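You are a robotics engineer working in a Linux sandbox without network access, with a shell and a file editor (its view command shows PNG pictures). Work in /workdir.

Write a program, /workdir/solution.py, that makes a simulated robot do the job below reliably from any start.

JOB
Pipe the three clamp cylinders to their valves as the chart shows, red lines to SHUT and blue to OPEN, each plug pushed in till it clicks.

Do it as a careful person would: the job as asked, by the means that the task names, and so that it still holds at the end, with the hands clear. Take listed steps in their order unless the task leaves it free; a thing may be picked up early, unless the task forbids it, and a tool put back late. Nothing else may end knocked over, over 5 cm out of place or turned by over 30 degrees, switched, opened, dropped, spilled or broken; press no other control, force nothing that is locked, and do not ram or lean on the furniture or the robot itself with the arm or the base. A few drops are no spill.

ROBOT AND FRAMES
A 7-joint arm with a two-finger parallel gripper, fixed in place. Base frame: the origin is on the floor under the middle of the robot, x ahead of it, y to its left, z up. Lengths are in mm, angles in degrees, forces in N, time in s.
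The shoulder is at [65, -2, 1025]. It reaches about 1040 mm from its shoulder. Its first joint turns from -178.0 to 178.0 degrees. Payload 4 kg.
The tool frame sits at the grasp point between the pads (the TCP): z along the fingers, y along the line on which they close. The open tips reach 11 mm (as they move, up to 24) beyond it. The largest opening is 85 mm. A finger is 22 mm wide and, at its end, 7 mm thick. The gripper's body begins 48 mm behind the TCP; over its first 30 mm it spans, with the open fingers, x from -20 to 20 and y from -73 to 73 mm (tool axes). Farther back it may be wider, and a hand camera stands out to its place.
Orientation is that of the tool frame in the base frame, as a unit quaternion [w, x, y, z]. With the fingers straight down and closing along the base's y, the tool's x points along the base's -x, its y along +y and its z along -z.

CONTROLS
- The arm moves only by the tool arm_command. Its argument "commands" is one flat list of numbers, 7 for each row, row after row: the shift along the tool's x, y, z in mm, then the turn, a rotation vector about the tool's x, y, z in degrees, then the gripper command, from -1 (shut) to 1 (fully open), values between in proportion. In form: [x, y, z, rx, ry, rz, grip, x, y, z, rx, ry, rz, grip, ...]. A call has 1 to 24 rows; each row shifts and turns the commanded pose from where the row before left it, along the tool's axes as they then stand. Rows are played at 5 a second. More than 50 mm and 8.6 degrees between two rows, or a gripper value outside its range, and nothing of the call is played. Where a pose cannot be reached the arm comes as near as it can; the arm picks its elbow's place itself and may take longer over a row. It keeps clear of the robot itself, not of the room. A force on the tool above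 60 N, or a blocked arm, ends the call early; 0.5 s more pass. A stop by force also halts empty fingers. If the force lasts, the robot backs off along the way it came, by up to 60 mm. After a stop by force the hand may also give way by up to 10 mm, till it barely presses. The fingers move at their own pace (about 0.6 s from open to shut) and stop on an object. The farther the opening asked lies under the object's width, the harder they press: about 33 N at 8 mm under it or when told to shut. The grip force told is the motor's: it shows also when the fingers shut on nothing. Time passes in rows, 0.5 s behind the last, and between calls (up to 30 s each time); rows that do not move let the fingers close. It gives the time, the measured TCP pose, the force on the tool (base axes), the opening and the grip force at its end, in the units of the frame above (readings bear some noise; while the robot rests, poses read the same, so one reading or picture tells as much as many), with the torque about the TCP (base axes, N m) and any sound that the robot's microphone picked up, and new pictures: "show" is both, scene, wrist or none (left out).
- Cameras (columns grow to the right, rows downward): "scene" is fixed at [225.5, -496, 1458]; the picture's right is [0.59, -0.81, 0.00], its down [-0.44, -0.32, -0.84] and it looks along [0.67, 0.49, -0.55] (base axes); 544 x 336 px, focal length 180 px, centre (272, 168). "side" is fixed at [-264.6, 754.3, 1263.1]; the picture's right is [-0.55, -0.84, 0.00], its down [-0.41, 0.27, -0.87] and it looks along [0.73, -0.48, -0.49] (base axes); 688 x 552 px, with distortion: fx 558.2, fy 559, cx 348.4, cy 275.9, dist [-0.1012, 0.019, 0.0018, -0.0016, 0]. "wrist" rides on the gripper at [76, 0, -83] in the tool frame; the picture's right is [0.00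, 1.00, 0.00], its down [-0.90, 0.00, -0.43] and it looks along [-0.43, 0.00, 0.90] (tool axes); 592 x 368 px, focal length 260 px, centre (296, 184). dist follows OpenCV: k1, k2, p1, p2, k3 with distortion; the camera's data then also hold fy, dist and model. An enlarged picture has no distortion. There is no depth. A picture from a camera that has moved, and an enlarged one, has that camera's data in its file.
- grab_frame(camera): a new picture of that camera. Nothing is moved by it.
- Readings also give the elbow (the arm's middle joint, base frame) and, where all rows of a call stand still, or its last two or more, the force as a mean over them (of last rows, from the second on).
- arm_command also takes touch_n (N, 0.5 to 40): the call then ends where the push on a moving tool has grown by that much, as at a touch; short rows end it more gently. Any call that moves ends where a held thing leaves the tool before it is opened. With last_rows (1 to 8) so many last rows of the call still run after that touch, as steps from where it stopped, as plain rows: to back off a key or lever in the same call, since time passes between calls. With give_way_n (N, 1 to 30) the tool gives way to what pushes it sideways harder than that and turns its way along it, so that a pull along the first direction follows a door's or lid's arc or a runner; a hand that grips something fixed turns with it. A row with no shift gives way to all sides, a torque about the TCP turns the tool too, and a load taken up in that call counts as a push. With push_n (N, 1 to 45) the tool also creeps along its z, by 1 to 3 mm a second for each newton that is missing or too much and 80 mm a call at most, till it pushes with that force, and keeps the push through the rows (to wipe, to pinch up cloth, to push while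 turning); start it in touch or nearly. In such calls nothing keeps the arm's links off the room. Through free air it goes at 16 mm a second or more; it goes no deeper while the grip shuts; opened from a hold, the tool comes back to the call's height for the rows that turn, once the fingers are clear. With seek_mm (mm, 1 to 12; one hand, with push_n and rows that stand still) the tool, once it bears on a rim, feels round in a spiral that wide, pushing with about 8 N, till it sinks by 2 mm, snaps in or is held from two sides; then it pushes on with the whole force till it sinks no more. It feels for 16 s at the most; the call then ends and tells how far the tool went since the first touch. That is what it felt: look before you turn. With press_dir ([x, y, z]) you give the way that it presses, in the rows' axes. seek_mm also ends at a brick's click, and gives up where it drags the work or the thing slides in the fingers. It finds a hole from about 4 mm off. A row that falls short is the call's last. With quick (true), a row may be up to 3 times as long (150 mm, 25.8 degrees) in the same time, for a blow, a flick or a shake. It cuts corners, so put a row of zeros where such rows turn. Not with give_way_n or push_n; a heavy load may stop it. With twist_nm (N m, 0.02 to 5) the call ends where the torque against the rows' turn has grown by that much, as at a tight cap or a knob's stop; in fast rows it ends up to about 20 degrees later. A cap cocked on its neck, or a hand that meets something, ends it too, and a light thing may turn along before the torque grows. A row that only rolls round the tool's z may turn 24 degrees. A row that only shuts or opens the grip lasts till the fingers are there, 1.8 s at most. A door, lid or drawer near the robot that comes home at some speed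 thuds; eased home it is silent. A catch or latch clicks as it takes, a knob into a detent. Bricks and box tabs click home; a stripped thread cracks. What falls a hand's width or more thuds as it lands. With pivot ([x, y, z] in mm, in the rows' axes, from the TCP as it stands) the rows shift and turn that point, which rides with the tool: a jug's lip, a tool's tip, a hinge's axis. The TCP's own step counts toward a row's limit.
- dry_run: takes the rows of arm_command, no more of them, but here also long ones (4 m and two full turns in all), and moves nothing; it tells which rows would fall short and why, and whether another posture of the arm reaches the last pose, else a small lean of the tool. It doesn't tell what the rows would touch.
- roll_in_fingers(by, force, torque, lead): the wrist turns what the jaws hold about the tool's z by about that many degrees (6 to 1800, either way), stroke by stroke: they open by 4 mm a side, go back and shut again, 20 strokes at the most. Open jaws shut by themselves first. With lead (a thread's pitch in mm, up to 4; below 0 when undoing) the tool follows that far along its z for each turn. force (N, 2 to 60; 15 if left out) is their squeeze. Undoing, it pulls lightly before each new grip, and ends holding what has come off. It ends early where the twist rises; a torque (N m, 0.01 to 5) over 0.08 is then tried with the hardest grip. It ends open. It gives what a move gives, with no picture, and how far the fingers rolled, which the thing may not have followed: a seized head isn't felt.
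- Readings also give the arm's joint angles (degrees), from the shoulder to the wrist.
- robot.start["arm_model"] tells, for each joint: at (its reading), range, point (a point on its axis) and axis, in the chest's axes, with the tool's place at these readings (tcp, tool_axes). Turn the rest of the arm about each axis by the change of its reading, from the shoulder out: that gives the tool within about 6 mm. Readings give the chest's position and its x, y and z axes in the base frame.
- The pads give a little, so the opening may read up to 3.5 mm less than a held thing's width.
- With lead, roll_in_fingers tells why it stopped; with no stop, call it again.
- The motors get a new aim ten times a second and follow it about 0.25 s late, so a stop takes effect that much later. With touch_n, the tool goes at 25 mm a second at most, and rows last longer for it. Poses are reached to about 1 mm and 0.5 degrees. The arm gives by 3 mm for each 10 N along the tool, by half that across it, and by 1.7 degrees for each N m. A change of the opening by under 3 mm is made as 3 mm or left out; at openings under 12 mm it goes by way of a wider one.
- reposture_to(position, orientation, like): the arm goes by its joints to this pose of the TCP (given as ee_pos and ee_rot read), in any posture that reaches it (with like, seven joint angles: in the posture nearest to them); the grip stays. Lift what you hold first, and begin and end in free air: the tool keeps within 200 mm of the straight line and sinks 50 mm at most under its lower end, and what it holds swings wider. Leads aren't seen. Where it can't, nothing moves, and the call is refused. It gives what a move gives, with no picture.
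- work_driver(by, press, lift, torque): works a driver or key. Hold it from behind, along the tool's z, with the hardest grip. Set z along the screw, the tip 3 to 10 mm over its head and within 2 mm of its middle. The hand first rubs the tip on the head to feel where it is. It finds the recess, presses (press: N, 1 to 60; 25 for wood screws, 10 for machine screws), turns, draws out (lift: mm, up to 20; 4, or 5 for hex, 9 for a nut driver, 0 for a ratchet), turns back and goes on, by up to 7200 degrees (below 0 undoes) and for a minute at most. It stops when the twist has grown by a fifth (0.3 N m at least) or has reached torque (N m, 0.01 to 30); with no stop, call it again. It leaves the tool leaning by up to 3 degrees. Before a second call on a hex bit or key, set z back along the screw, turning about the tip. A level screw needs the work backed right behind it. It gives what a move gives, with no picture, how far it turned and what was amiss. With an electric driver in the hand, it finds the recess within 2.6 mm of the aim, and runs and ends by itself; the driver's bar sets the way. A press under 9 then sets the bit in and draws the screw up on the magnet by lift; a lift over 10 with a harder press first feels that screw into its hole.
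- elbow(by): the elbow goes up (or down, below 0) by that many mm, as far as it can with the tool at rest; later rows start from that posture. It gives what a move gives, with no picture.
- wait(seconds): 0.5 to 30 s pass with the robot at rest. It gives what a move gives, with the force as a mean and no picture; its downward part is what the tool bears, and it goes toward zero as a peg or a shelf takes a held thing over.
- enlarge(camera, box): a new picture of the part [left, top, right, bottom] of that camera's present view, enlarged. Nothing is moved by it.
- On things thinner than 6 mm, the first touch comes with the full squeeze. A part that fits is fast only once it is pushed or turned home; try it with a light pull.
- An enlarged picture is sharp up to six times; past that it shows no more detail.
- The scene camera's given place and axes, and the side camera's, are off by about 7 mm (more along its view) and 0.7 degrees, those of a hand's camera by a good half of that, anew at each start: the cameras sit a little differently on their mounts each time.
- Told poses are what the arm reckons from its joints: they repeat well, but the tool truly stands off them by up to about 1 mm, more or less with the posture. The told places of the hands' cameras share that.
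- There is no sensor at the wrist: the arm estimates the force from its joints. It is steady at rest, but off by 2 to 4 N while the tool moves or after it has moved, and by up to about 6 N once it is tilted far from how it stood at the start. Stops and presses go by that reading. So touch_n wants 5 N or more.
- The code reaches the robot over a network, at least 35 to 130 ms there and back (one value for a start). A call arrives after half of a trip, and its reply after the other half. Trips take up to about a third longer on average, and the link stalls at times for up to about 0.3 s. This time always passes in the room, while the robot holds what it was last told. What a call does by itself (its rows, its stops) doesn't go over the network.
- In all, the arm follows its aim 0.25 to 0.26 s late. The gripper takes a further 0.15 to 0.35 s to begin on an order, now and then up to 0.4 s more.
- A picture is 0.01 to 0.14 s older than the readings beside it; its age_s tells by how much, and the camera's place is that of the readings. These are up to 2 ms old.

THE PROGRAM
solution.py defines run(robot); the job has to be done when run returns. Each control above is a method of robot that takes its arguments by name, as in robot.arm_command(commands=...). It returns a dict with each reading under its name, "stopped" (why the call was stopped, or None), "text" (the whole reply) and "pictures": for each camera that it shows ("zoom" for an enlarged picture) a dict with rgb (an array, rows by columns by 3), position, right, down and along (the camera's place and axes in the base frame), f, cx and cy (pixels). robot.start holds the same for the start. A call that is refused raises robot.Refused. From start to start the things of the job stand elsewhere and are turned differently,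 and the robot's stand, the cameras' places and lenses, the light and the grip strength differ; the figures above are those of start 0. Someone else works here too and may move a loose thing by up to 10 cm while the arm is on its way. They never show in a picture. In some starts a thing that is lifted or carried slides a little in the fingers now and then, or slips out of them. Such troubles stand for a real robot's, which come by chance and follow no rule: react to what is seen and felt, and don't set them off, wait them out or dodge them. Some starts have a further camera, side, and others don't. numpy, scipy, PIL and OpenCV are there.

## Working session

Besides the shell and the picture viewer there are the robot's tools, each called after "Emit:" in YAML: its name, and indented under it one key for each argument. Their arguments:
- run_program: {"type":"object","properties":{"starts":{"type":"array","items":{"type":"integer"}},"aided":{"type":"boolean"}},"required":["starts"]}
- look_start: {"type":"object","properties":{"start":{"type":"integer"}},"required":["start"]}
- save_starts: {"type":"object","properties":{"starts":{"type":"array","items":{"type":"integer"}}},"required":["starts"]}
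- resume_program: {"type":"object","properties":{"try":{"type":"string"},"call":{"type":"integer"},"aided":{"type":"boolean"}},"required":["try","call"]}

Start 0 reads:
clock: 0.0
ee_pos: [159.8, 340.4, 1093.5]
ee_rot: [0.0, 0.0, 1.0, 0.0]
wrist_force: [0.0, 0.0, 0.0]
moment: [0.0, 0.0, 0.0]
grip_width: 85.3
gripper_force: 0.2
joint angles: [73.2, 5.9, -0.3, 91.5, 0.0, 82.6, 106.5]
elbow: [78.0, 39.9, 1443.1]
chest position: [0.0, 0.1, 1024.6]
chest axes: [[1.0, 0.0, 0.0], [0.0, 1.0, 0.0], [0.0, 0.0, 1.0]]
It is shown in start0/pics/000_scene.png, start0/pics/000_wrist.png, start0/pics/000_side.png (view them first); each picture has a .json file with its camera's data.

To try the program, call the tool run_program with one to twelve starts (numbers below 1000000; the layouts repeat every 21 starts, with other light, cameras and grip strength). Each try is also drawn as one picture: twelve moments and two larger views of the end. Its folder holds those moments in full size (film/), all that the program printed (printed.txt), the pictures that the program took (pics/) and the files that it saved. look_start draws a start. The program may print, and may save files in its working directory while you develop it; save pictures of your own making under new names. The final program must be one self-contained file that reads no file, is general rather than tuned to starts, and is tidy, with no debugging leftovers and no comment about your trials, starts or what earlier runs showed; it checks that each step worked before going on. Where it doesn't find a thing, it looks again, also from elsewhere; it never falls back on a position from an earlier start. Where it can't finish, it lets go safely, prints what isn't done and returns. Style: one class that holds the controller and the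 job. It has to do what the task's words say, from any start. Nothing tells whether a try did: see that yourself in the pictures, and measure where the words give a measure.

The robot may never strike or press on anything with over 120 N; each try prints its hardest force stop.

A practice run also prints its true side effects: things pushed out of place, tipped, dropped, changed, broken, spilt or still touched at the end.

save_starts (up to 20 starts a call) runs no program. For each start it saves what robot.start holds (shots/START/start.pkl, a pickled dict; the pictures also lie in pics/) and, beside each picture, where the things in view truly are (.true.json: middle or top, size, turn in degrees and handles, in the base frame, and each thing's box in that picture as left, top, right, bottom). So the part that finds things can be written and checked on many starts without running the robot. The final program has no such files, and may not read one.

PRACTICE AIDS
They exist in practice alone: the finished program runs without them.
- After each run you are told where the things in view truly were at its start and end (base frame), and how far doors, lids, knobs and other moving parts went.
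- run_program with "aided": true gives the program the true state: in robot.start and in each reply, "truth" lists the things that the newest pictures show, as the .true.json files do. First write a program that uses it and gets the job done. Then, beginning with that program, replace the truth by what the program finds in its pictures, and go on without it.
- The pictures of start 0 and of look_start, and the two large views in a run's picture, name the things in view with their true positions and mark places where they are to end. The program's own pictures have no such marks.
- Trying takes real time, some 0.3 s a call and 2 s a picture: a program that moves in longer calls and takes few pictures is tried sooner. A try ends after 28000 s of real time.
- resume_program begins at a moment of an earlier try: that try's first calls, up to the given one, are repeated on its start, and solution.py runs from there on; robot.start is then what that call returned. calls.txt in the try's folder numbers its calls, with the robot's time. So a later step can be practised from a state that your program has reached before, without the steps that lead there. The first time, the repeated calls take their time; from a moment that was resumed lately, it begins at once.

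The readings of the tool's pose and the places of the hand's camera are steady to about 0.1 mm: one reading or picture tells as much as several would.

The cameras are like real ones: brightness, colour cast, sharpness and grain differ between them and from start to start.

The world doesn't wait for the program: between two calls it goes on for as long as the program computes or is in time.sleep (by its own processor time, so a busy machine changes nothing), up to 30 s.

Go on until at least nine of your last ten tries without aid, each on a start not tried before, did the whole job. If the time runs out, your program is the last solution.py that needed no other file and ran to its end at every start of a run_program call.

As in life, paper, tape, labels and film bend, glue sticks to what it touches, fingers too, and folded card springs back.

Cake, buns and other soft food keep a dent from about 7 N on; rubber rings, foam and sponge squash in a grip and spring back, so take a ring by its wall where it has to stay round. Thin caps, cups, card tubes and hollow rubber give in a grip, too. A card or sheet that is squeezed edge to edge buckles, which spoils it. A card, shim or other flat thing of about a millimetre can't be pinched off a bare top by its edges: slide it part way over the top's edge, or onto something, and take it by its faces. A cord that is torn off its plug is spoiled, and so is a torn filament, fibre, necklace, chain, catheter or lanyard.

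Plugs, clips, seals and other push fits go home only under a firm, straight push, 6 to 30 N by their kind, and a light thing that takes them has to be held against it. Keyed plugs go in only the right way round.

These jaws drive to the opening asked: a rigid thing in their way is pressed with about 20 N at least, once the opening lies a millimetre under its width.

```bash
cd /workdir; ls -laR . | head -50; for f in start0/pics/*.json; do echo $f; cat $f; echo; done; nproc; free -g; python3 -V
```

```text
.:
total 16
drwxr-xr-x  4 agent agent 4096 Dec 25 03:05 .
drwxr-xr-x 22 root  root  4096 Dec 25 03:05 ..
drwxr-xr-x  2 agent agent 4096 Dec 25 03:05 pics
drwxr-xr-x  3 agent agent 4096 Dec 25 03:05 start0

./pics:
total 8
drwxr-xr-x 2 agent agent 4096 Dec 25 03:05 .
drwxr-xr-x 4 agent agent 4096 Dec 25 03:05 ..

./start0:
total 12
drwxr-xr-x 3 agent agent 4096 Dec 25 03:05 .
drwxr-xr-x 4 agent agent 4096 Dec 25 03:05 ..
drwxr-xr-x 2 agent agent 4096 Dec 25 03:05 pics

./start0/pics:
total 960
drwxr-xr-x 2 agent agent   4096 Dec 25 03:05 .
drwxr-xr-x 3 agent agent   4096 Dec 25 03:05 ..
-rw-r--r-- 1 agent agent    196 Jan  1  1970 000_scene.json
-rw-r--r-- 1 agent agent 207478 Jan  1  1970 000_scene.png
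-rw-r--r-- 1 agent agent    275 Jan  1  1970 000_side.json
-rw-r--r-- 1 agent agent 476974 Jan  1  1970 000_side.png
-rw-r--r-- 1 agent agent    194 Jan  1  1970 000_wrist.json
-rw-r--r-- 1 agent agent 271406 Jan  1  1970 000_wrist.png
start0/pics/000_scene.json
{"position": [225.5, -496.0, 1458.0], "right": [0.5896, -0.8077, 0.0], "down": [-0.444, -0.3241, -0.8354], "along": [0.6747, 0.4925, -0.5497], "f": 180.2, "cx": 272.0, "cy": 168.0, "age_s": 0.026}
start0/pics/000_side.json
{"position": [-264.6, 754.3, 1263.1], "right": [-0.547, -0.8371, 0.0], "down": [-0.4088, 0.2671, -0.8726], "along": [0.7305, -0.4773, -0.4884], "f": 558.2, "cx": 348.4, "cy": 275.9, "fy": 559.0, "dist": [-0.1012, 0.019, 0.0018, -0.0016, 0], "model": "radial", "age_s": 0.035}
start0/pics/000_wrist.json
{"position": [84.1, 341.0, 1177.6], "right": [0.0003, 1.0, -0.0005], "down": [0.9029, -0.0001, 0.4299], "along": [0.4299, -0.0006, -0.9029], "f": 260.2, "cx": 296.0, "cy": 184.0, "age_s": 0.051}
2
               total        used        free      shared  buff/cache   available
Mem:               3           0           3           0           0           3
Swap:              0           0           0
Python 3.13.15
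```

View /workdir/start0/pics/000_scene.png

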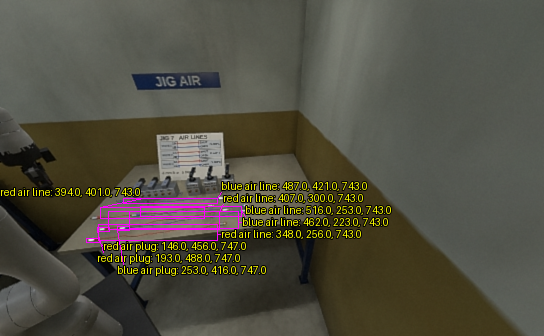

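View /workdir/start0/pics/000_wrist.png

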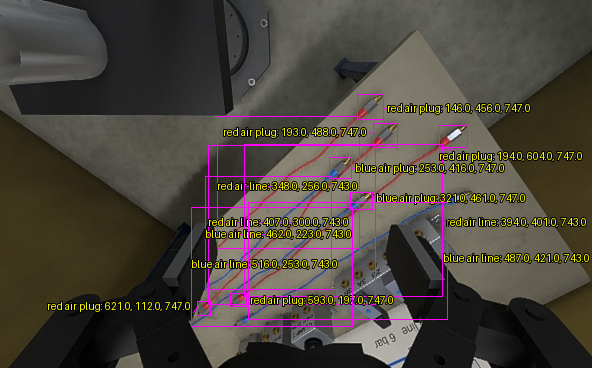

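View /workdir/start0/pics/000_side.png

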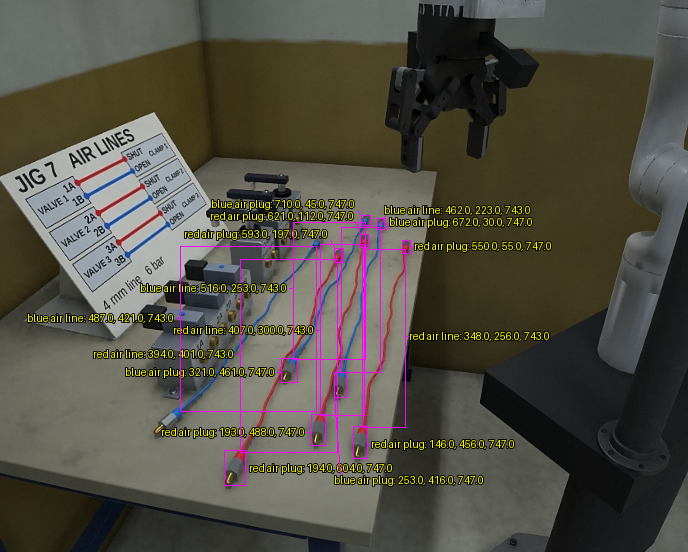

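Emit:
save_starts:
  starts: [0,1,2,3,4,5,6,7,8,9,10,11,12,13,14,15,16,17,18,19]

```text
shots/0: start.pkl, pics/000_scene.true.json, pics/000_wrist.true.json, pics/000_side.true.json
shots/1: start.pkl, pics/000_scene.true.json, pics/000_wrist.true.json, pics/000_side.true.json
shots/2: start.pkl, pics/000_scene.true.json, pics/000_wrist.true.json, pics/000_side.true.json
shots/3: start.pkl, pics/000_scene.true.json, pics/000_wrist.true.json, pics/000_side.true.json
shots/4: start.pkl, pics/000_scene.true.json, pics/000_wrist.true.json, pics/000_side.true.json
shots/5: start.pkl, pics/000_scene.true.json, pics/000_wrist.true.json, pics/000_side.true.json
shots/6: start.pkl, pics/000_scene.true.json, pics/000_wrist.true.json, pics/000_side.true.json
shots/7: start.pkl, pics/000_scene.true.json, pics/000_wrist.true.json, pics/000_side.true.json
shots/8: start.pkl, pics/000_scene.true.json, pics/000_wrist.true.json, pics/000_side.true.json
shots/9: start.pkl, pics/000_scene.true.json, pics/000_wrist.true.json, pics/000_side.true.json
shots/10: start.pkl, pics/000_scene.true.json, pics/000_wrist.true.json, pics/000_side.true.json
shots/11: start.pkl, pics/000_scene.true.json, pics/000_wrist.true.json, pics/000_side.true.json
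shots/12: start.pkl, pics/000_scene.true.json, pics/000_wrist.true.json, pics/000_side.true.json
shots/13: start.pkl, pics/000_scene.true.json, pics/000_wrist.true.json, pics/000_side.true.json
shots/14: start.pkl, pics/000_scene.true.json, pics/000_wrist.true.json, pics/000_side.true.json
shots/15: start.pkl, pics/000_scene.true.json, pics/000_wrist.true.json, pics/000_side.true.json
shots/16: start.pkl, pics/000_scene.true.json, pics/000_wrist.true.json, pics/000_side.true.json
shots/17: start.pkl, pics/000_scene.true.json, pics/000_wrist.true.json, pics/000_side.true.json
shots/18: start.pkl, pics/000_scene.true.json, pics/000_wrist.true.json, pics/000_side.true.json
shots/19: start.pkl, pics/000_scene.true.json, pics/000_wrist.true.json, pics/000_side.true.json
```

```bash
cd /workdir; ls shots/0 shots/0/pics; cat shots/0/pics/000_side.true.json; echo; python3 -c "
import pickle
d=pickle.load(open('shots/0/start.pkl','rb'))
for k,v in d.items():
    if k=='pictures':
        for c,p in v.items(): print(c,{a:(b if a!='rgb' else b.shape) for a,b in p.items()})
    else: print(k,v)
"; pip list 2>/dev/null
```

```text
shots/0:
pics
start.pkl

shots/0/pics:
000_scene.json
000_scene.png
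000_scene.true.json
000_side.json
000_side.png
000_side.true.json
000_wrist.json
000_wrist.png
000_wrist.true.json
{"time_s": 0.0, "things": [{"name": "red air line", "centre": [348.0, 256.0, 743.0], "corners": [[161.0, 441.0, 747.0], [535.0, 70.0, 747.0], [535.0, 70.0, 747.0], [161.0, 441.0, 747.0]], "top_z": 748.0, "box": [362, 249, 405, 427]}, {"name": "red air plug", "centre": [146.0, 456.0, 747.0], "size": [16.0, 14.0, 48.0], "yaw": 45.0, "tilt": 90, "foot_top_z": [736.0, 757.0], "box": [353, 426, 367, 458]}, {"name": "red air plug", "centre": [550.0, 55.0, 747.0], "size": [16.0, 14.0, 48.0], "yaw": 45.0, "tilt": 90, "foot_top_z": [736.0, 757.0], "box": [402, 240, 410, 253]}, {"name": "red air line", "centre": [407.0, 300.0, 743.0], "corners": [[210.0, 474.0, 747.0], [605.0, 126.0, 747.0], [605.0, 126.0, 747.0], [210.0, 474.0, 747.0]], "top_z": 748.0, "box": [320, 244, 364, 415]}, {"name": "red air plug", "centre": [193.0, 488.0, 747.0], "size": [16.0, 14.0, 48.0], "yaw": 49.0, "tilt": 90, "foot_top_z": [736.0, 757.0], "box": [311, 414, 325, 445]}, {"name": "red air plug", "centre": [621.0, 112.0, 747.0], "size": [16.0, 14.0, 48.0], "yaw": 49.0, "tilt": 90, "foot_top_z": [736.0, 757.0], "box": [360, 234, 368, 247]}, {"name": "red air line", "centre": [394.0, 401.0, 743.0], "corners": [[209.0, 589.0, 747.0], [577.0, 213.0, 747.0], [577.0, 213.0, 747.0], [209.0, 589.0, 747.0]], "top_z": 748.0, "box": [240, 259, 337, 452]}, {"name": "red air plug", "centre": [194.0, 604.0, 747.0], "size": [16.0, 14.0, 48.0], "yaw": 44.0, "tilt": 90, "foot_top_z": [736.0, 757.0], "box": [224, 450, 245, 485]}, {"name": "red air plug", "centre": [593.0, 197.0, 747.0], "size": [16.0, 14.0, 48.0], "yaw": 44.0, "tilt": 90, "foot_top_z": [736.0, 757.0], "box": [334, 248, 343, 262]}, {"name":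 "blue air line", "centre": [462.0, 223.0, 743.0], "corners": [[269.0, 401.0, 747.0], [656.0, 45.0, 747.0], [656.0, 45.0, 747.0], [269.0, 401.0, 747.0]], "top_z": 748.0, "box": [341, 227, 380, 372]}, {"name": "blue air plug", "centre": [253.0, 416.0, 747.0], "size": [16.0, 14.0, 48.0], "yaw": 47.0, "tilt": 90, "foot_top_z": [736.0, 757.0], "box": [334, 372, 346, 397]}, {"name": "blue air plug", "centre": [672.0, 30.0, 747.0], "size": [16.0, 14.0, 48.0], "yaw": 47.0, "tilt": 90, "foot_top_z": [736.0, 757.0], "box": [377, 218, 385, 229]}, {"name": "blue air line", "centre": [516.0, 253.0, 743.0], "corners": [[695.0, 61.0, 747.0], [695.0, 61.0, 747.0], [336.0, 445.0, 747.0], [336.0, 445.0, 747.0]], "top_z": 748.0, "box": [293, 222, 365, 359]}, {"name": "blue air plug", "centre": [321.0, 461.0, 747.0], "size": [16.0, 14.0, 48.0], "yaw": 43.0, "tilt": 90, "foot_top_z": [736.0, 757.0], "box": [281, 358, 297, 382]}, {"name": "blue air plug", "centre": [710.0, 45.0, 747.0], "size": [16.0, 14.0, 48.0], "yaw": 43.0, "tilt": 90, "foot_top_z": [736.0, 757.0], "box": [361, 215, 370, 225]}, {"name": "blue air line", "centre": [487.0, 421.0, 743.0], "corners": [[654.0, 217.0, 747.0], [654.0, 217.0, 747.0], [324.0, 627.0, 747.0], [324.0, 627.0, 747.0]], "top_z": 748.0, "box": [180, 246, 316, 411]}]}
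stopped None
text clock: 0.0
ee_pos: [159.8, 340.4, 1093.5]
ee_rot: [0.0, 0.0, 1.0, 0.0]
wrist_force: [0.0, 0.0, 0.0]
moment: [0.0, 0.0, 0.0]
grip_width: 85.3
gripper_force: 0.2
joint angles: [73.2, 5.9, -0.3, 91.5, 0.0, 82.6, 106.5]
elbow: [78.0, 39.9, 1443.1]
chest position: [0.0, 0.1, 1024.6]
chest axes: [[1.0, 0.0, 0.0], [0.0, 1.0, 0.0], [0.0, 0.0, 1.0]]
clock 0.0
ee_pos [159.8, 340.4, 1093.5]
ee_rot [0.0, 0.0, 1.0, 0.0]
wrist_force [0.0, 0.0, 0.0]
moment [0.0, 0.0, 0.0]
grip_width 85.3
gripper_force 0.2
joint angles [73.2, 5.9, -0.3, 91.5, 0.0, 82.6, 106.5]
elbow [78.0, 39.9, 1443.1]
chest position [0.0, 0.1, 1024.6]
chest axes [[1.0, 0.0, 0.0], [0.0, 1.0, 0.0], [0.0, 0.0, 1.0]]
scene {'position': array([ 225.5, -496. , 1458. ]), 'right': array([ 0.5896, -0.8077,  0.    ]), 'down': array([-0.444 , -0.3241, -0.8354]), 'along': array([ 0.6747,  0.4925, -0.5497]), 'f': 180.2, 'cx': 272.0, 'cy': 168.0, 'age_s': 0.026, 'rgb': (336, 544, 3)}
wrist {'position': array([  84.1,  341. , 1177.6]), 'right': array([ 3.e-04,  1.e+00, -5.e-04]), 'down': array([ 9.029e-01, -1.000e-04,  4.299e-01]), 'along': array([ 4.299e-01, -6.000e-04, -9.029e-01]), 'f': 260.2, 'cx': 296.0, 'cy': 184.0, 'age_s': 0.051, 'rgb': (368, 592, 3)}
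side {'position': array([-264.6,  754.3, 1263.1]), 'right': array([-0.547 , -0.8371,  0.    ]), 'down': array([-0.4088,  0.2671, -0.8726]), 'along': array([ 0.7305, -0.4773, -0.4884]), 'f': 558.2, 'cx': 348.4, 'cy': 275.9, 'fy': 559.0, 'dist': array([-0.1012,  0.019 ,  0.0018, -0.0016,  0.    ]), 'model': 'radial', 'age_s': 0.035, 'rgb': (552, 688, 3)}
arm_model {'at': [73.18, 5.89, -0.28, 91.48, 0.01, 82.62, 106.53], 'range': [[-175.0, 175.0], [-126.0, 126.0], [-175.0, 175.0], [2.0, 145.0], [-175.0, 175.0], [-117.0, 117.0], [-175.0, 175.0]], 'point': [[60.0, 0.0, -128.4], [65.1, -1.6, 0.0], [77.5, 17.3, 209.3], [77.6, 39.7, 418.5], [130.4, 239.7, 391.8], [160.1, 340.5, 378.2], [159.9, 340.6, 210.8]], 'axis': [[0.0, 0.0, 1.0], [-0.9572, 0.2894, 0.0], [-0.0297, -0.0982, -0.9947], [-0.9586, 0.2847, 0.0005], [-0.2823, -0.9507, 0.1282], [-0.9586, 0.2847, 0.0003], [0.0002, -0.0003, 1.0]], 'slides': [False, False, False, False, False, False, False], 'tcp': [159.9, 340.6, 68.7], 'tool_axes': [[-1.0, 0.0001, 0.0002], [0.0001, 1.0, 0.0003], [-0.0002, 0.0003, -1.0]]}
```

Emit:
save_starts:
  starts: [20,21,22,23,24,25,26,27,28,29,30,31,32,33,34,35,36,37,38,39]

```text
shots/20: start.pkl, pics/000_scene.true.json, pics/000_wrist.true.json, pics/000_side.true.json
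shots/21: start.pkl, pics/000_scene.true.json, pics/000_wrist.true.json, pics/000_side.true.json
shots/22: start.pkl, pics/000_scene.true.json, pics/000_wrist.true.json, pics/000_side.true.json
shots/23: start.pkl, pics/000_scene.true.json, pics/000_wrist.true.json, pics/000_side.true.json
shots/24: start.pkl, pics/000_scene.true.json, pics/000_wrist.true.json, pics/000_side.true.json
shots/25: start.pkl, pics/000_scene.true.json, pics/000_wrist.true.json, pics/000_side.true.json
shots/26: start.pkl, pics/000_scene.true.json, pics/000_wrist.true.json, pics/000_side.true.json
shots/27: start.pkl, pics/000_scene.true.json, pics/000_wrist.true.json, pics/000_side.true.json
shots/28: start.pkl, pics/000_scene.true.json, pics/000_wrist.true.json, pics/000_side.true.json
shots/29: start.pkl, pics/000_scene.true.json, pics/000_wrist.true.json, pics/000_side.true.json
shots/30: start.pkl, pics/000_scene.true.json, pics/000_wrist.true.json, pics/000_side.true.json
shots/31: start.pkl, pics/000_scene.true.json, pics/000_wrist.true.json, pics/000_side.true.json
shots/32: start.pkl, pics/000_scene.true.json, pics/000_wrist.true.json, pics/000_side.true.json
shots/33: start.pkl, pics/000_scene.true.json, pics/000_wrist.true.json, pics/000_side.true.json
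shots/34: start.pkl, pics/000_scene.true.json, pics/000_wrist.true.json, pics/000_side.true.json
shots/35: start.pkl, pics/000_scene.true.json, pics/000_wrist.true.json, pics/000_side.true.json
shots/36: start.pkl, pics/000_scene.true.json, pics/000_wrist.true.json, pics/000_side.true.json
shots/37: start.pkl, pics/000_scene.true.json, pics/000_wrist.true.json, pics/000_side.true.json
shots/38: start.pkl, pics/000_scene.true.json, pics/000_wrist.true.json, pics/000_side.true.json
shots/39: start.pkl, pics/000_scene.true.json, pics/000_wrist.true.json, pics/000_side.true.json
```

```bash
cd /workdir; mkdir -p dev; cat > dev/mont.py <<'E'
import pickle,cv2,numpy as np,sys
def mont(ims,cols):
    h=max(i.shape[0] for i in ims); w=max(i.shape[1] for i in ims)
    rows=(len(ims)+cols-1)//cols
    M=np.zeros((rows*h,cols*w,3),np.uint8)
    for k,i in enumerate(ims):
        M[(k//cols)*h:(k//cols)*h+i.shape[0],(k%cols)*w:(k%cols)*w+i.shape[1]]=i
    return M
if __name__=='__main__':
  for cam in ['scene','wrist','side']:
    ims=[]
    for s in range(21):
        d=pickle.load(open(f'shots/{s}/start.pkl','rb'))
        if cam not in d['pictures']: continue
        im=d['pictures'][cam]['rgb'][:,:,::-1].copy()
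        cv2.putText(im,str(s),(5,25),0,0.9,(0,255,255),2)
        ims.append(im)
    cv2.imwrite(f'dev/m_{cam}_a.png',mont(ims[:12],3))
    cv2.imwrite(f'dev/m_{cam}_b.png',mont(ims[12:],3))
E
python3 dev/mont.py; python3 -c "
import pickle,json,numpy as np
for s in range(40):
    d=pickle.load(open(f'shots/{s}/start.pkl','rb'))
    print(s,d['ee_pos'],d['ee_rot'],d['joint angles'],d['chest position'],list(d['pictures']), d['pictures']['scene']['position'],d['pictures']['scene']['f'],d['pictures']['wrist']['f'])
"; python3 -c "
import numpy,scipy,cv2,PIL;print(numpy.__version__,scipy.__version__,cv2.__version__,PIL.__version__)"; python3 -c "import torch" ; python3 -c "import sklearn"; python3 -c "import matplotlib"; fc-list | head; which gcc
```

```text
0 [159.8, 340.4, 1093.5] [0.0, 0.0, 1.0, 0.0] [73.2, 5.9, -0.3, 91.5, 0.0, 82.6, 106.5] [0.0, 0.1, 1024.6] ['scene', 'wrist', 'side'] [ 225.5 -496.  1458. ] 180.2 260.2
1 [382.1, 255.5, 1086.3] [0.0, 0.001, 1.0, 0.0] [25.7, 14.6, -16.8, 82.8, 4.2, 83.2, 137.5] [0.2, -0.2, 1024.8] ['scene', 'wrist', 'side'] [ 226.4 -495.2 1300.8] 201.7 260.2
2 [241.0, 288.9, 1113.4] [0.0, 0.0, 1.0, 0.0] [56.5, 3.8, -1.4, 90.2, 0.1, 86.0, 122.2] [0.1, -0.0, 1024.8] ['scene', 'wrist', 'side'] [ 225.3 -644.9 1298.9] 239.8 260.2
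3 [74.6, 369.5, 1104.9] [0.001, 0.0, 1.0, 0.0] [85.9, 7.8, -2.0, 87.2, 0.3, 85.0, 92.1] [-0.1, -0.1, 1024.8] ['scene', 'wrist', 'side'] [  51.5  496.1 1295.6] 246.5 260.2
4 [436.9, 86.9, 1118.6] [0.0, -0.001, 1.0, 0.0] [-37.0, 26.9, -80.3, 80.5, 26.5, 94.0, 140.0] [-0.2, -0.2, 1024.7] ['scene', 'wrist', 'side'] [ 225.7 -645.9 1298.1] 213.9 260.2
5 [437.7, 140.4, 1098.6] [0.0, 0.0, 1.0, 0.0] [-23.6, 24.2, -67.3, 81.3, 22.2, 89.0, 137.8] [-0.1, 0.1, 1024.9] ['scene', 'wrist', 'side'] [ 226.   647.8 1297.3] 180.2 260.2
6 [418.2, 101.5, 1130.3] [0.001, 0.0, 1.0, 0.0] [-37.0, 23.3, -79.7, 80.9, 23.0, 94.2, 139.9] [0.0, -0.1, 1024.9] ['scene', 'wrist', 'side'] [  51.8 -643.7 1297.6] 218.0 260.2
7 [140.4, 437.7, 1047.3] [0.0, 0.0, 1.0, 0.0] [76.1, 19.3, -4.7, 82.8, 1.6, 78.0, 99.1] [0.1, -0.1, 1024.7] ['scene', 'wrist', 'side'] [ 400.3 -493.7 1297.4] 209.6 260.2
8 [442.2, 36.9, 1064.2] [0.0, 0.001, 1.0, 0.0] [128.7, -38.7, 82.4, 93.1, 38.4, 92.3, 133.4] [-0.0, -0.1, 1024.9] ['scene', 'wrist', 'side'] [ 220.3 -643.  1298.3] 238.6 260.2
9 [435.1, -269.7, 1101.1] [0.0, 0.0, 1.0, 0.0] [-17.7, 21.4, 28.6, 71.7, -10.0, 89.3, -135.3] [0.0, -0.0, 1024.8] ['scene', 'wrist', 'side'] [ 397.1  642.8 1460.1] 245.2 260.2
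10 [420.5, 185.9, 1092.9] [0.0, 0.0, 1.0, 0.0] [4.1, 15.2, -30.9, 82.4, 7.8, 84.5, 145.1] [0.0, 0.3, 1024.9] ['scene', 'wrist', 'side'] [ 400.3 -493.  1298.2] 258.4 260.2
11 [391.9, 152.8, 1022.3] [0.0, 0.0, 1.0, 0.0] [-12.2, 14.3, -45.7, 99.4, 10.8, 70.8, 143.8] [0.0, -0.0, 1024.8] ['scene', 'wrist', 'side'] [  49.6 -642.6 1459. ] 201.8 260.2
12 [438.9, 320.6, 1042.2] [0.0, 0.001, 1.0, 0.0] [37.7, 26.4, -4.0, 72.9, 1.8, 80.8, 138.4] [-0.1, -0.0, 1024.8] ['scene', 'wrist', 'side'] [ 219.8 -493.3 1297.7] 201.2 260.2
13 [516.9, -71.4, 1050.4] [-0.001, 0.001, 1.0, 0.0] [12.2, 22.8, 32.5, 79.8, -12.2, 80.9, -159.9] [-0.2, -0.1, 1024.9] ['scene', 'wrist', 'side'] [ 224.4  639.9 1450.6] 257.2 260.2
14 [494.0, -14.7, 1052.4] [0.0, 0.001, 1.0, 0.0] [-45.3, 47.8, -94.5, 82.8, 48.2, 98.1, 137.7] [0.2, -0.1, 1025.0] ['scene', 'wrist', 'side'] [  54.5  497.  1456. ] 257.0 260.2
15 [333.7, 315.3, 1048.8] [0.001, -0.001, 1.0, 0.0] [49.3, 15.4, 0.5, 87.9, -0.1, 76.7, 131.3] [-0.1, 0.1, 1024.9] ['scene', 'wrist', 'side'] [  53.7 -493.5 1298.2] 201.2 260.2
16 [398.7, 234.5, 1112.7] [0.0, 0.0, 1.0, 0.0] [25.7, 14.0, -11.9, 78.3, 2.9, 88.0, 142.7] [0.2, 0.0, 1024.9] ['scene', 'wrist', 'side'] [ 225.5 -495.5 1298.5] 226.3 260.2
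17 [147.9, 437.3, 1036.6] [0.001, 0.0, 1.0, 0.0] [78.3, 19.6, -0.3, 84.3, 0.2, 76.2, 101.4] [-0.1, 0.1, 1024.7] ['scene', 'wrist', 'side'] [ 396.8 -643.5 1298.7] 216.3 260.2
18 [405.4, 197.4, 1109.8] [0.0, 0.0, 1.0, 0.0] [1.0, 15.0, -38.4, 80.7, 9.3, 87.4, 141.1] [-0.0, -0.1, 1024.8] ['scene', 'wrist', 'side'] [  55.2  500.9 1456.2] 228.5 260.2
19 [296.5, 231.3, 1124.3] [0.0, 0.0, 1.0, 0.0] [43.0, 2.3, -1.2, 89.7, 0.1, 88.0, 135.8] [-0.1, -0.1, 1024.5] ['scene', 'wrist', 'side'] [  49.   645.5 1455.7] 251.9 260.2
20 [450.2, 94.0, 1112.8] [0.0, 0.0, 1.0, 0.0] [-31.6, 25.1, -71.1, 79.1, 23.6, 92.0, 143.3] [0.1, 0.0, 1024.7] ['scene', 'wrist', 'side'] [ 218.7  495.3 1456. ] 205.3 260.2
21 [204.4, 316.3, 1119.3] [0.0, 0.0, 1.0, 0.001] [65.2, 4.5, 0.0, 88.3, 0.0, 87.1, 114.7] [-0.1, -0.1, 1024.7] ['scene', 'wrist', 'side'] [ 222.7 -643.9 1297.7] 223.2 260.2
22 [434.2, 151.5, 1096.5] [0.0, 0.001, 1.0, 0.0] [-21.1, 23.4, -65.2, 81.6, 21.2, 88.2, 137.1] [-0.2, 0.1, 1024.8] ['scene', 'wrist', 'side'] [  55.1  500.  1456.2] 279.3 260.2
23 [339.5, 246.8, 1114.8] [0.0, 0.0, 1.0, 0.0] [32.0, 8.5, -11.1, 84.7, 1.7, 86.9, 136.9] [0.1, -0.1, 1025.0] ['scene', 'wrist', 'side'] [ 219.7 -494.2 1456.8] 225.6 260.2
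24 [102.0, 362.4, 1080.1] [0.0, 0.0, 1.0, 0.001] [83.0, 7.4, -0.1, 92.1, 0.0, 80.4, 96.8] [-0.1, 0.3, 1024.8] ['scene', 'wrist', 'side'] [ 397.7  498.4 1454.8] 200.6 260.2
25 [176.8, 424.4, 1080.3] [0.0, 0.0, 1.0, 0.001] [74.8, 17.7, 0.5, 78.9, -0.2, 83.4, 105.7] [-0.2, -0.0, 1024.8] ['scene', 'wrist', 'side'] [ 397.6  645.4 1456.1] 261.1 260.2
26 [230.1, 297.9, 1104.9] [0.0, 0.0, 1.0, 0.001] [59.7, 4.0, -0.3, 91.5, 0.0, 84.5, 120.0] [0.2, -0.1, 1024.6] ['scene', 'wrist', 'side'] [ 404.1 -644.5 1298.1] 208.4 260.2
27 [199.5, 319.4, 1104.8] [0.0, 0.0, 1.0, 0.0] [66.2, 4.8, 0.0, 90.6, 0.0, 84.6, 113.8] [0.1, 0.3, 1024.8] ['scene', 'wrist', 'side'] [ 225.2 -494.2 1300. ] 264.7 260.2
28 [433.4, 153.4, 1099.6] [0.0, 0.0, 1.0, 0.0] [-20.7, 23.5, -65.5, 80.9, 21.3, 89.0, 136.8] [-0.0, -0.1, 1024.8] ['scene', 'wrist', 'side'] [  53.2  645.4 1456.6] 218.0 260.2
29 [451.4, 279.4, 1033.5] [0.0, -0.001, 1.0, 0.0] [26.8, 25.2, -13.6, 77.3, 5.8, 78.2, 139.7] [0.2, -0.1, 1024.8] ['scene', 'wrist', 'side'] [ 398.1 -493.7 1457.8] 257.8 260.2
30 [27.6, -374.9, 1084.2] [0.0, 0.0, 1.0, 0.0] [-94.9, 9.0, 0.3, 89.6, -0.1, 81.5, -84.8] [0.1, -0.2, 1024.9] ['scene', 'wrist', 'side'] [ 216.2  494.3 1458. ] 210.3 260.2
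31 [225.0, 401.0, 1033.7] [0.0, 0.0, 1.0, 0.0] [65.6, 18.1, -2.5, 87.0, 0.8, 74.9, 111.7] [-0.2, 0.0, 1024.9] ['scene', 'wrist', 'side'] [ 219.3 -492.4 1299.5] 180.2 260.2
32 [457.6, -48.0, 1054.0] [0.001, 0.001, 1.0, 0.0] [120.0, -44.0, 81.0, 91.9, 43.5, 94.8, 142.1] [0.2, 0.1, 1024.5] ['scene', 'wrist', 'side'] [ 225.9 -648.  1457.1] 180.2 260.2
33 [452.5, 79.2, 1040.7] [-0.001, -0.001, 1.0, -0.001] [-32.4, 25.1, -64.4, 90.6, 22.9, 78.9, 145.7] [0.1, 0.1, 1024.7] ['scene', 'wrist', 'side'] [  50.4  645.  1456.1] 223.4 260.2
34 [498.0, 30.2, 1046.9] [0.0, 0.0, 1.0, 0.0] [-35.0, 31.1, -64.8, 82.7, 28.1, 83.7, 150.4] [-0.2, -0.2, 1024.8] ['scene', 'wrist', 'side'] [ 220.1 -644.2 1456.7] 251.0 260.2
35 [165.5, 338.3, 1111.8] [0.0, 0.0, 1.0, 0.001] [72.4, 5.5, 0.0, 88.6, 0.0, 85.8, 107.5] [-0.1, -0.0, 1024.7] ['scene', 'wrist', 'side'] [ 221.3 -642.9 1298.7] 241.1 260.2
36 [438.7, 136.6, 1104.0] [0.0, 0.0, 1.0, 0.0] [-24.6, 24.6, -68.9, 80.4, 22.9, 90.2, 137.8] [0.1, 0.1, 1024.6] ['scene', 'wrist', 'side'] [  56.5 -646.6 1298.7] 241.2 260.2
37 [456.8, 68.6, 1085.2] [0.001, 0.0, 1.0, 0.0] [-36.6, 27.4, -73.6, 83.5, 26.3, 88.3, 144.2] [0.1, -0.2, 1024.7] ['scene', 'wrist', 'side'] [ 220.4 -494.2 1456.8] 232.1 260.2
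38 [447.2, 105.1, 1092.4] [0.0, 0.0, 1.0, 0.0] [-29.9, 24.9, -69.3, 82.5, 23.2, 88.3, 141.8] [-0.1, -0.0, 1024.8] ['scene', 'wrist', 'side'] [ 221.4 -493.  1298.6] 211.0 260.2
39 [421.7, 183.6, 1059.4] [0.0, 0.0, 1.0, 0.0] [0.9, 16.6, -34.7, 87.6, 9.6, 78.8, 143.6] [0.2, 0.1, 1025.0] ['scene', 'wrist', 'side'] [  55.3  498.8 1296.5] 230.3 260.2
2.3.5 1.16.1 4.12.0 12.3.0Traceback (most recent call last):
  File "<string>", line 1, in <module>
    import torch
ModuleNotFoundError: No module named 'torch'
Traceback (most recent call last):
  File "<string>", line 1, in <module>
    import sklearn
ModuleNotFoundError: No module named 'sklearn'
Traceback (most recent call last):
  File "<string>", line 1, in <module>
    import matplotlib
ModuleNotFoundError: No module named 'matplotlib'
bash: fc-list: command not found
which: no gcc in (/usr/local/sbin:/usr/local/bin:/usr/sbin:/usr/bin:/sbin:/bin)
```

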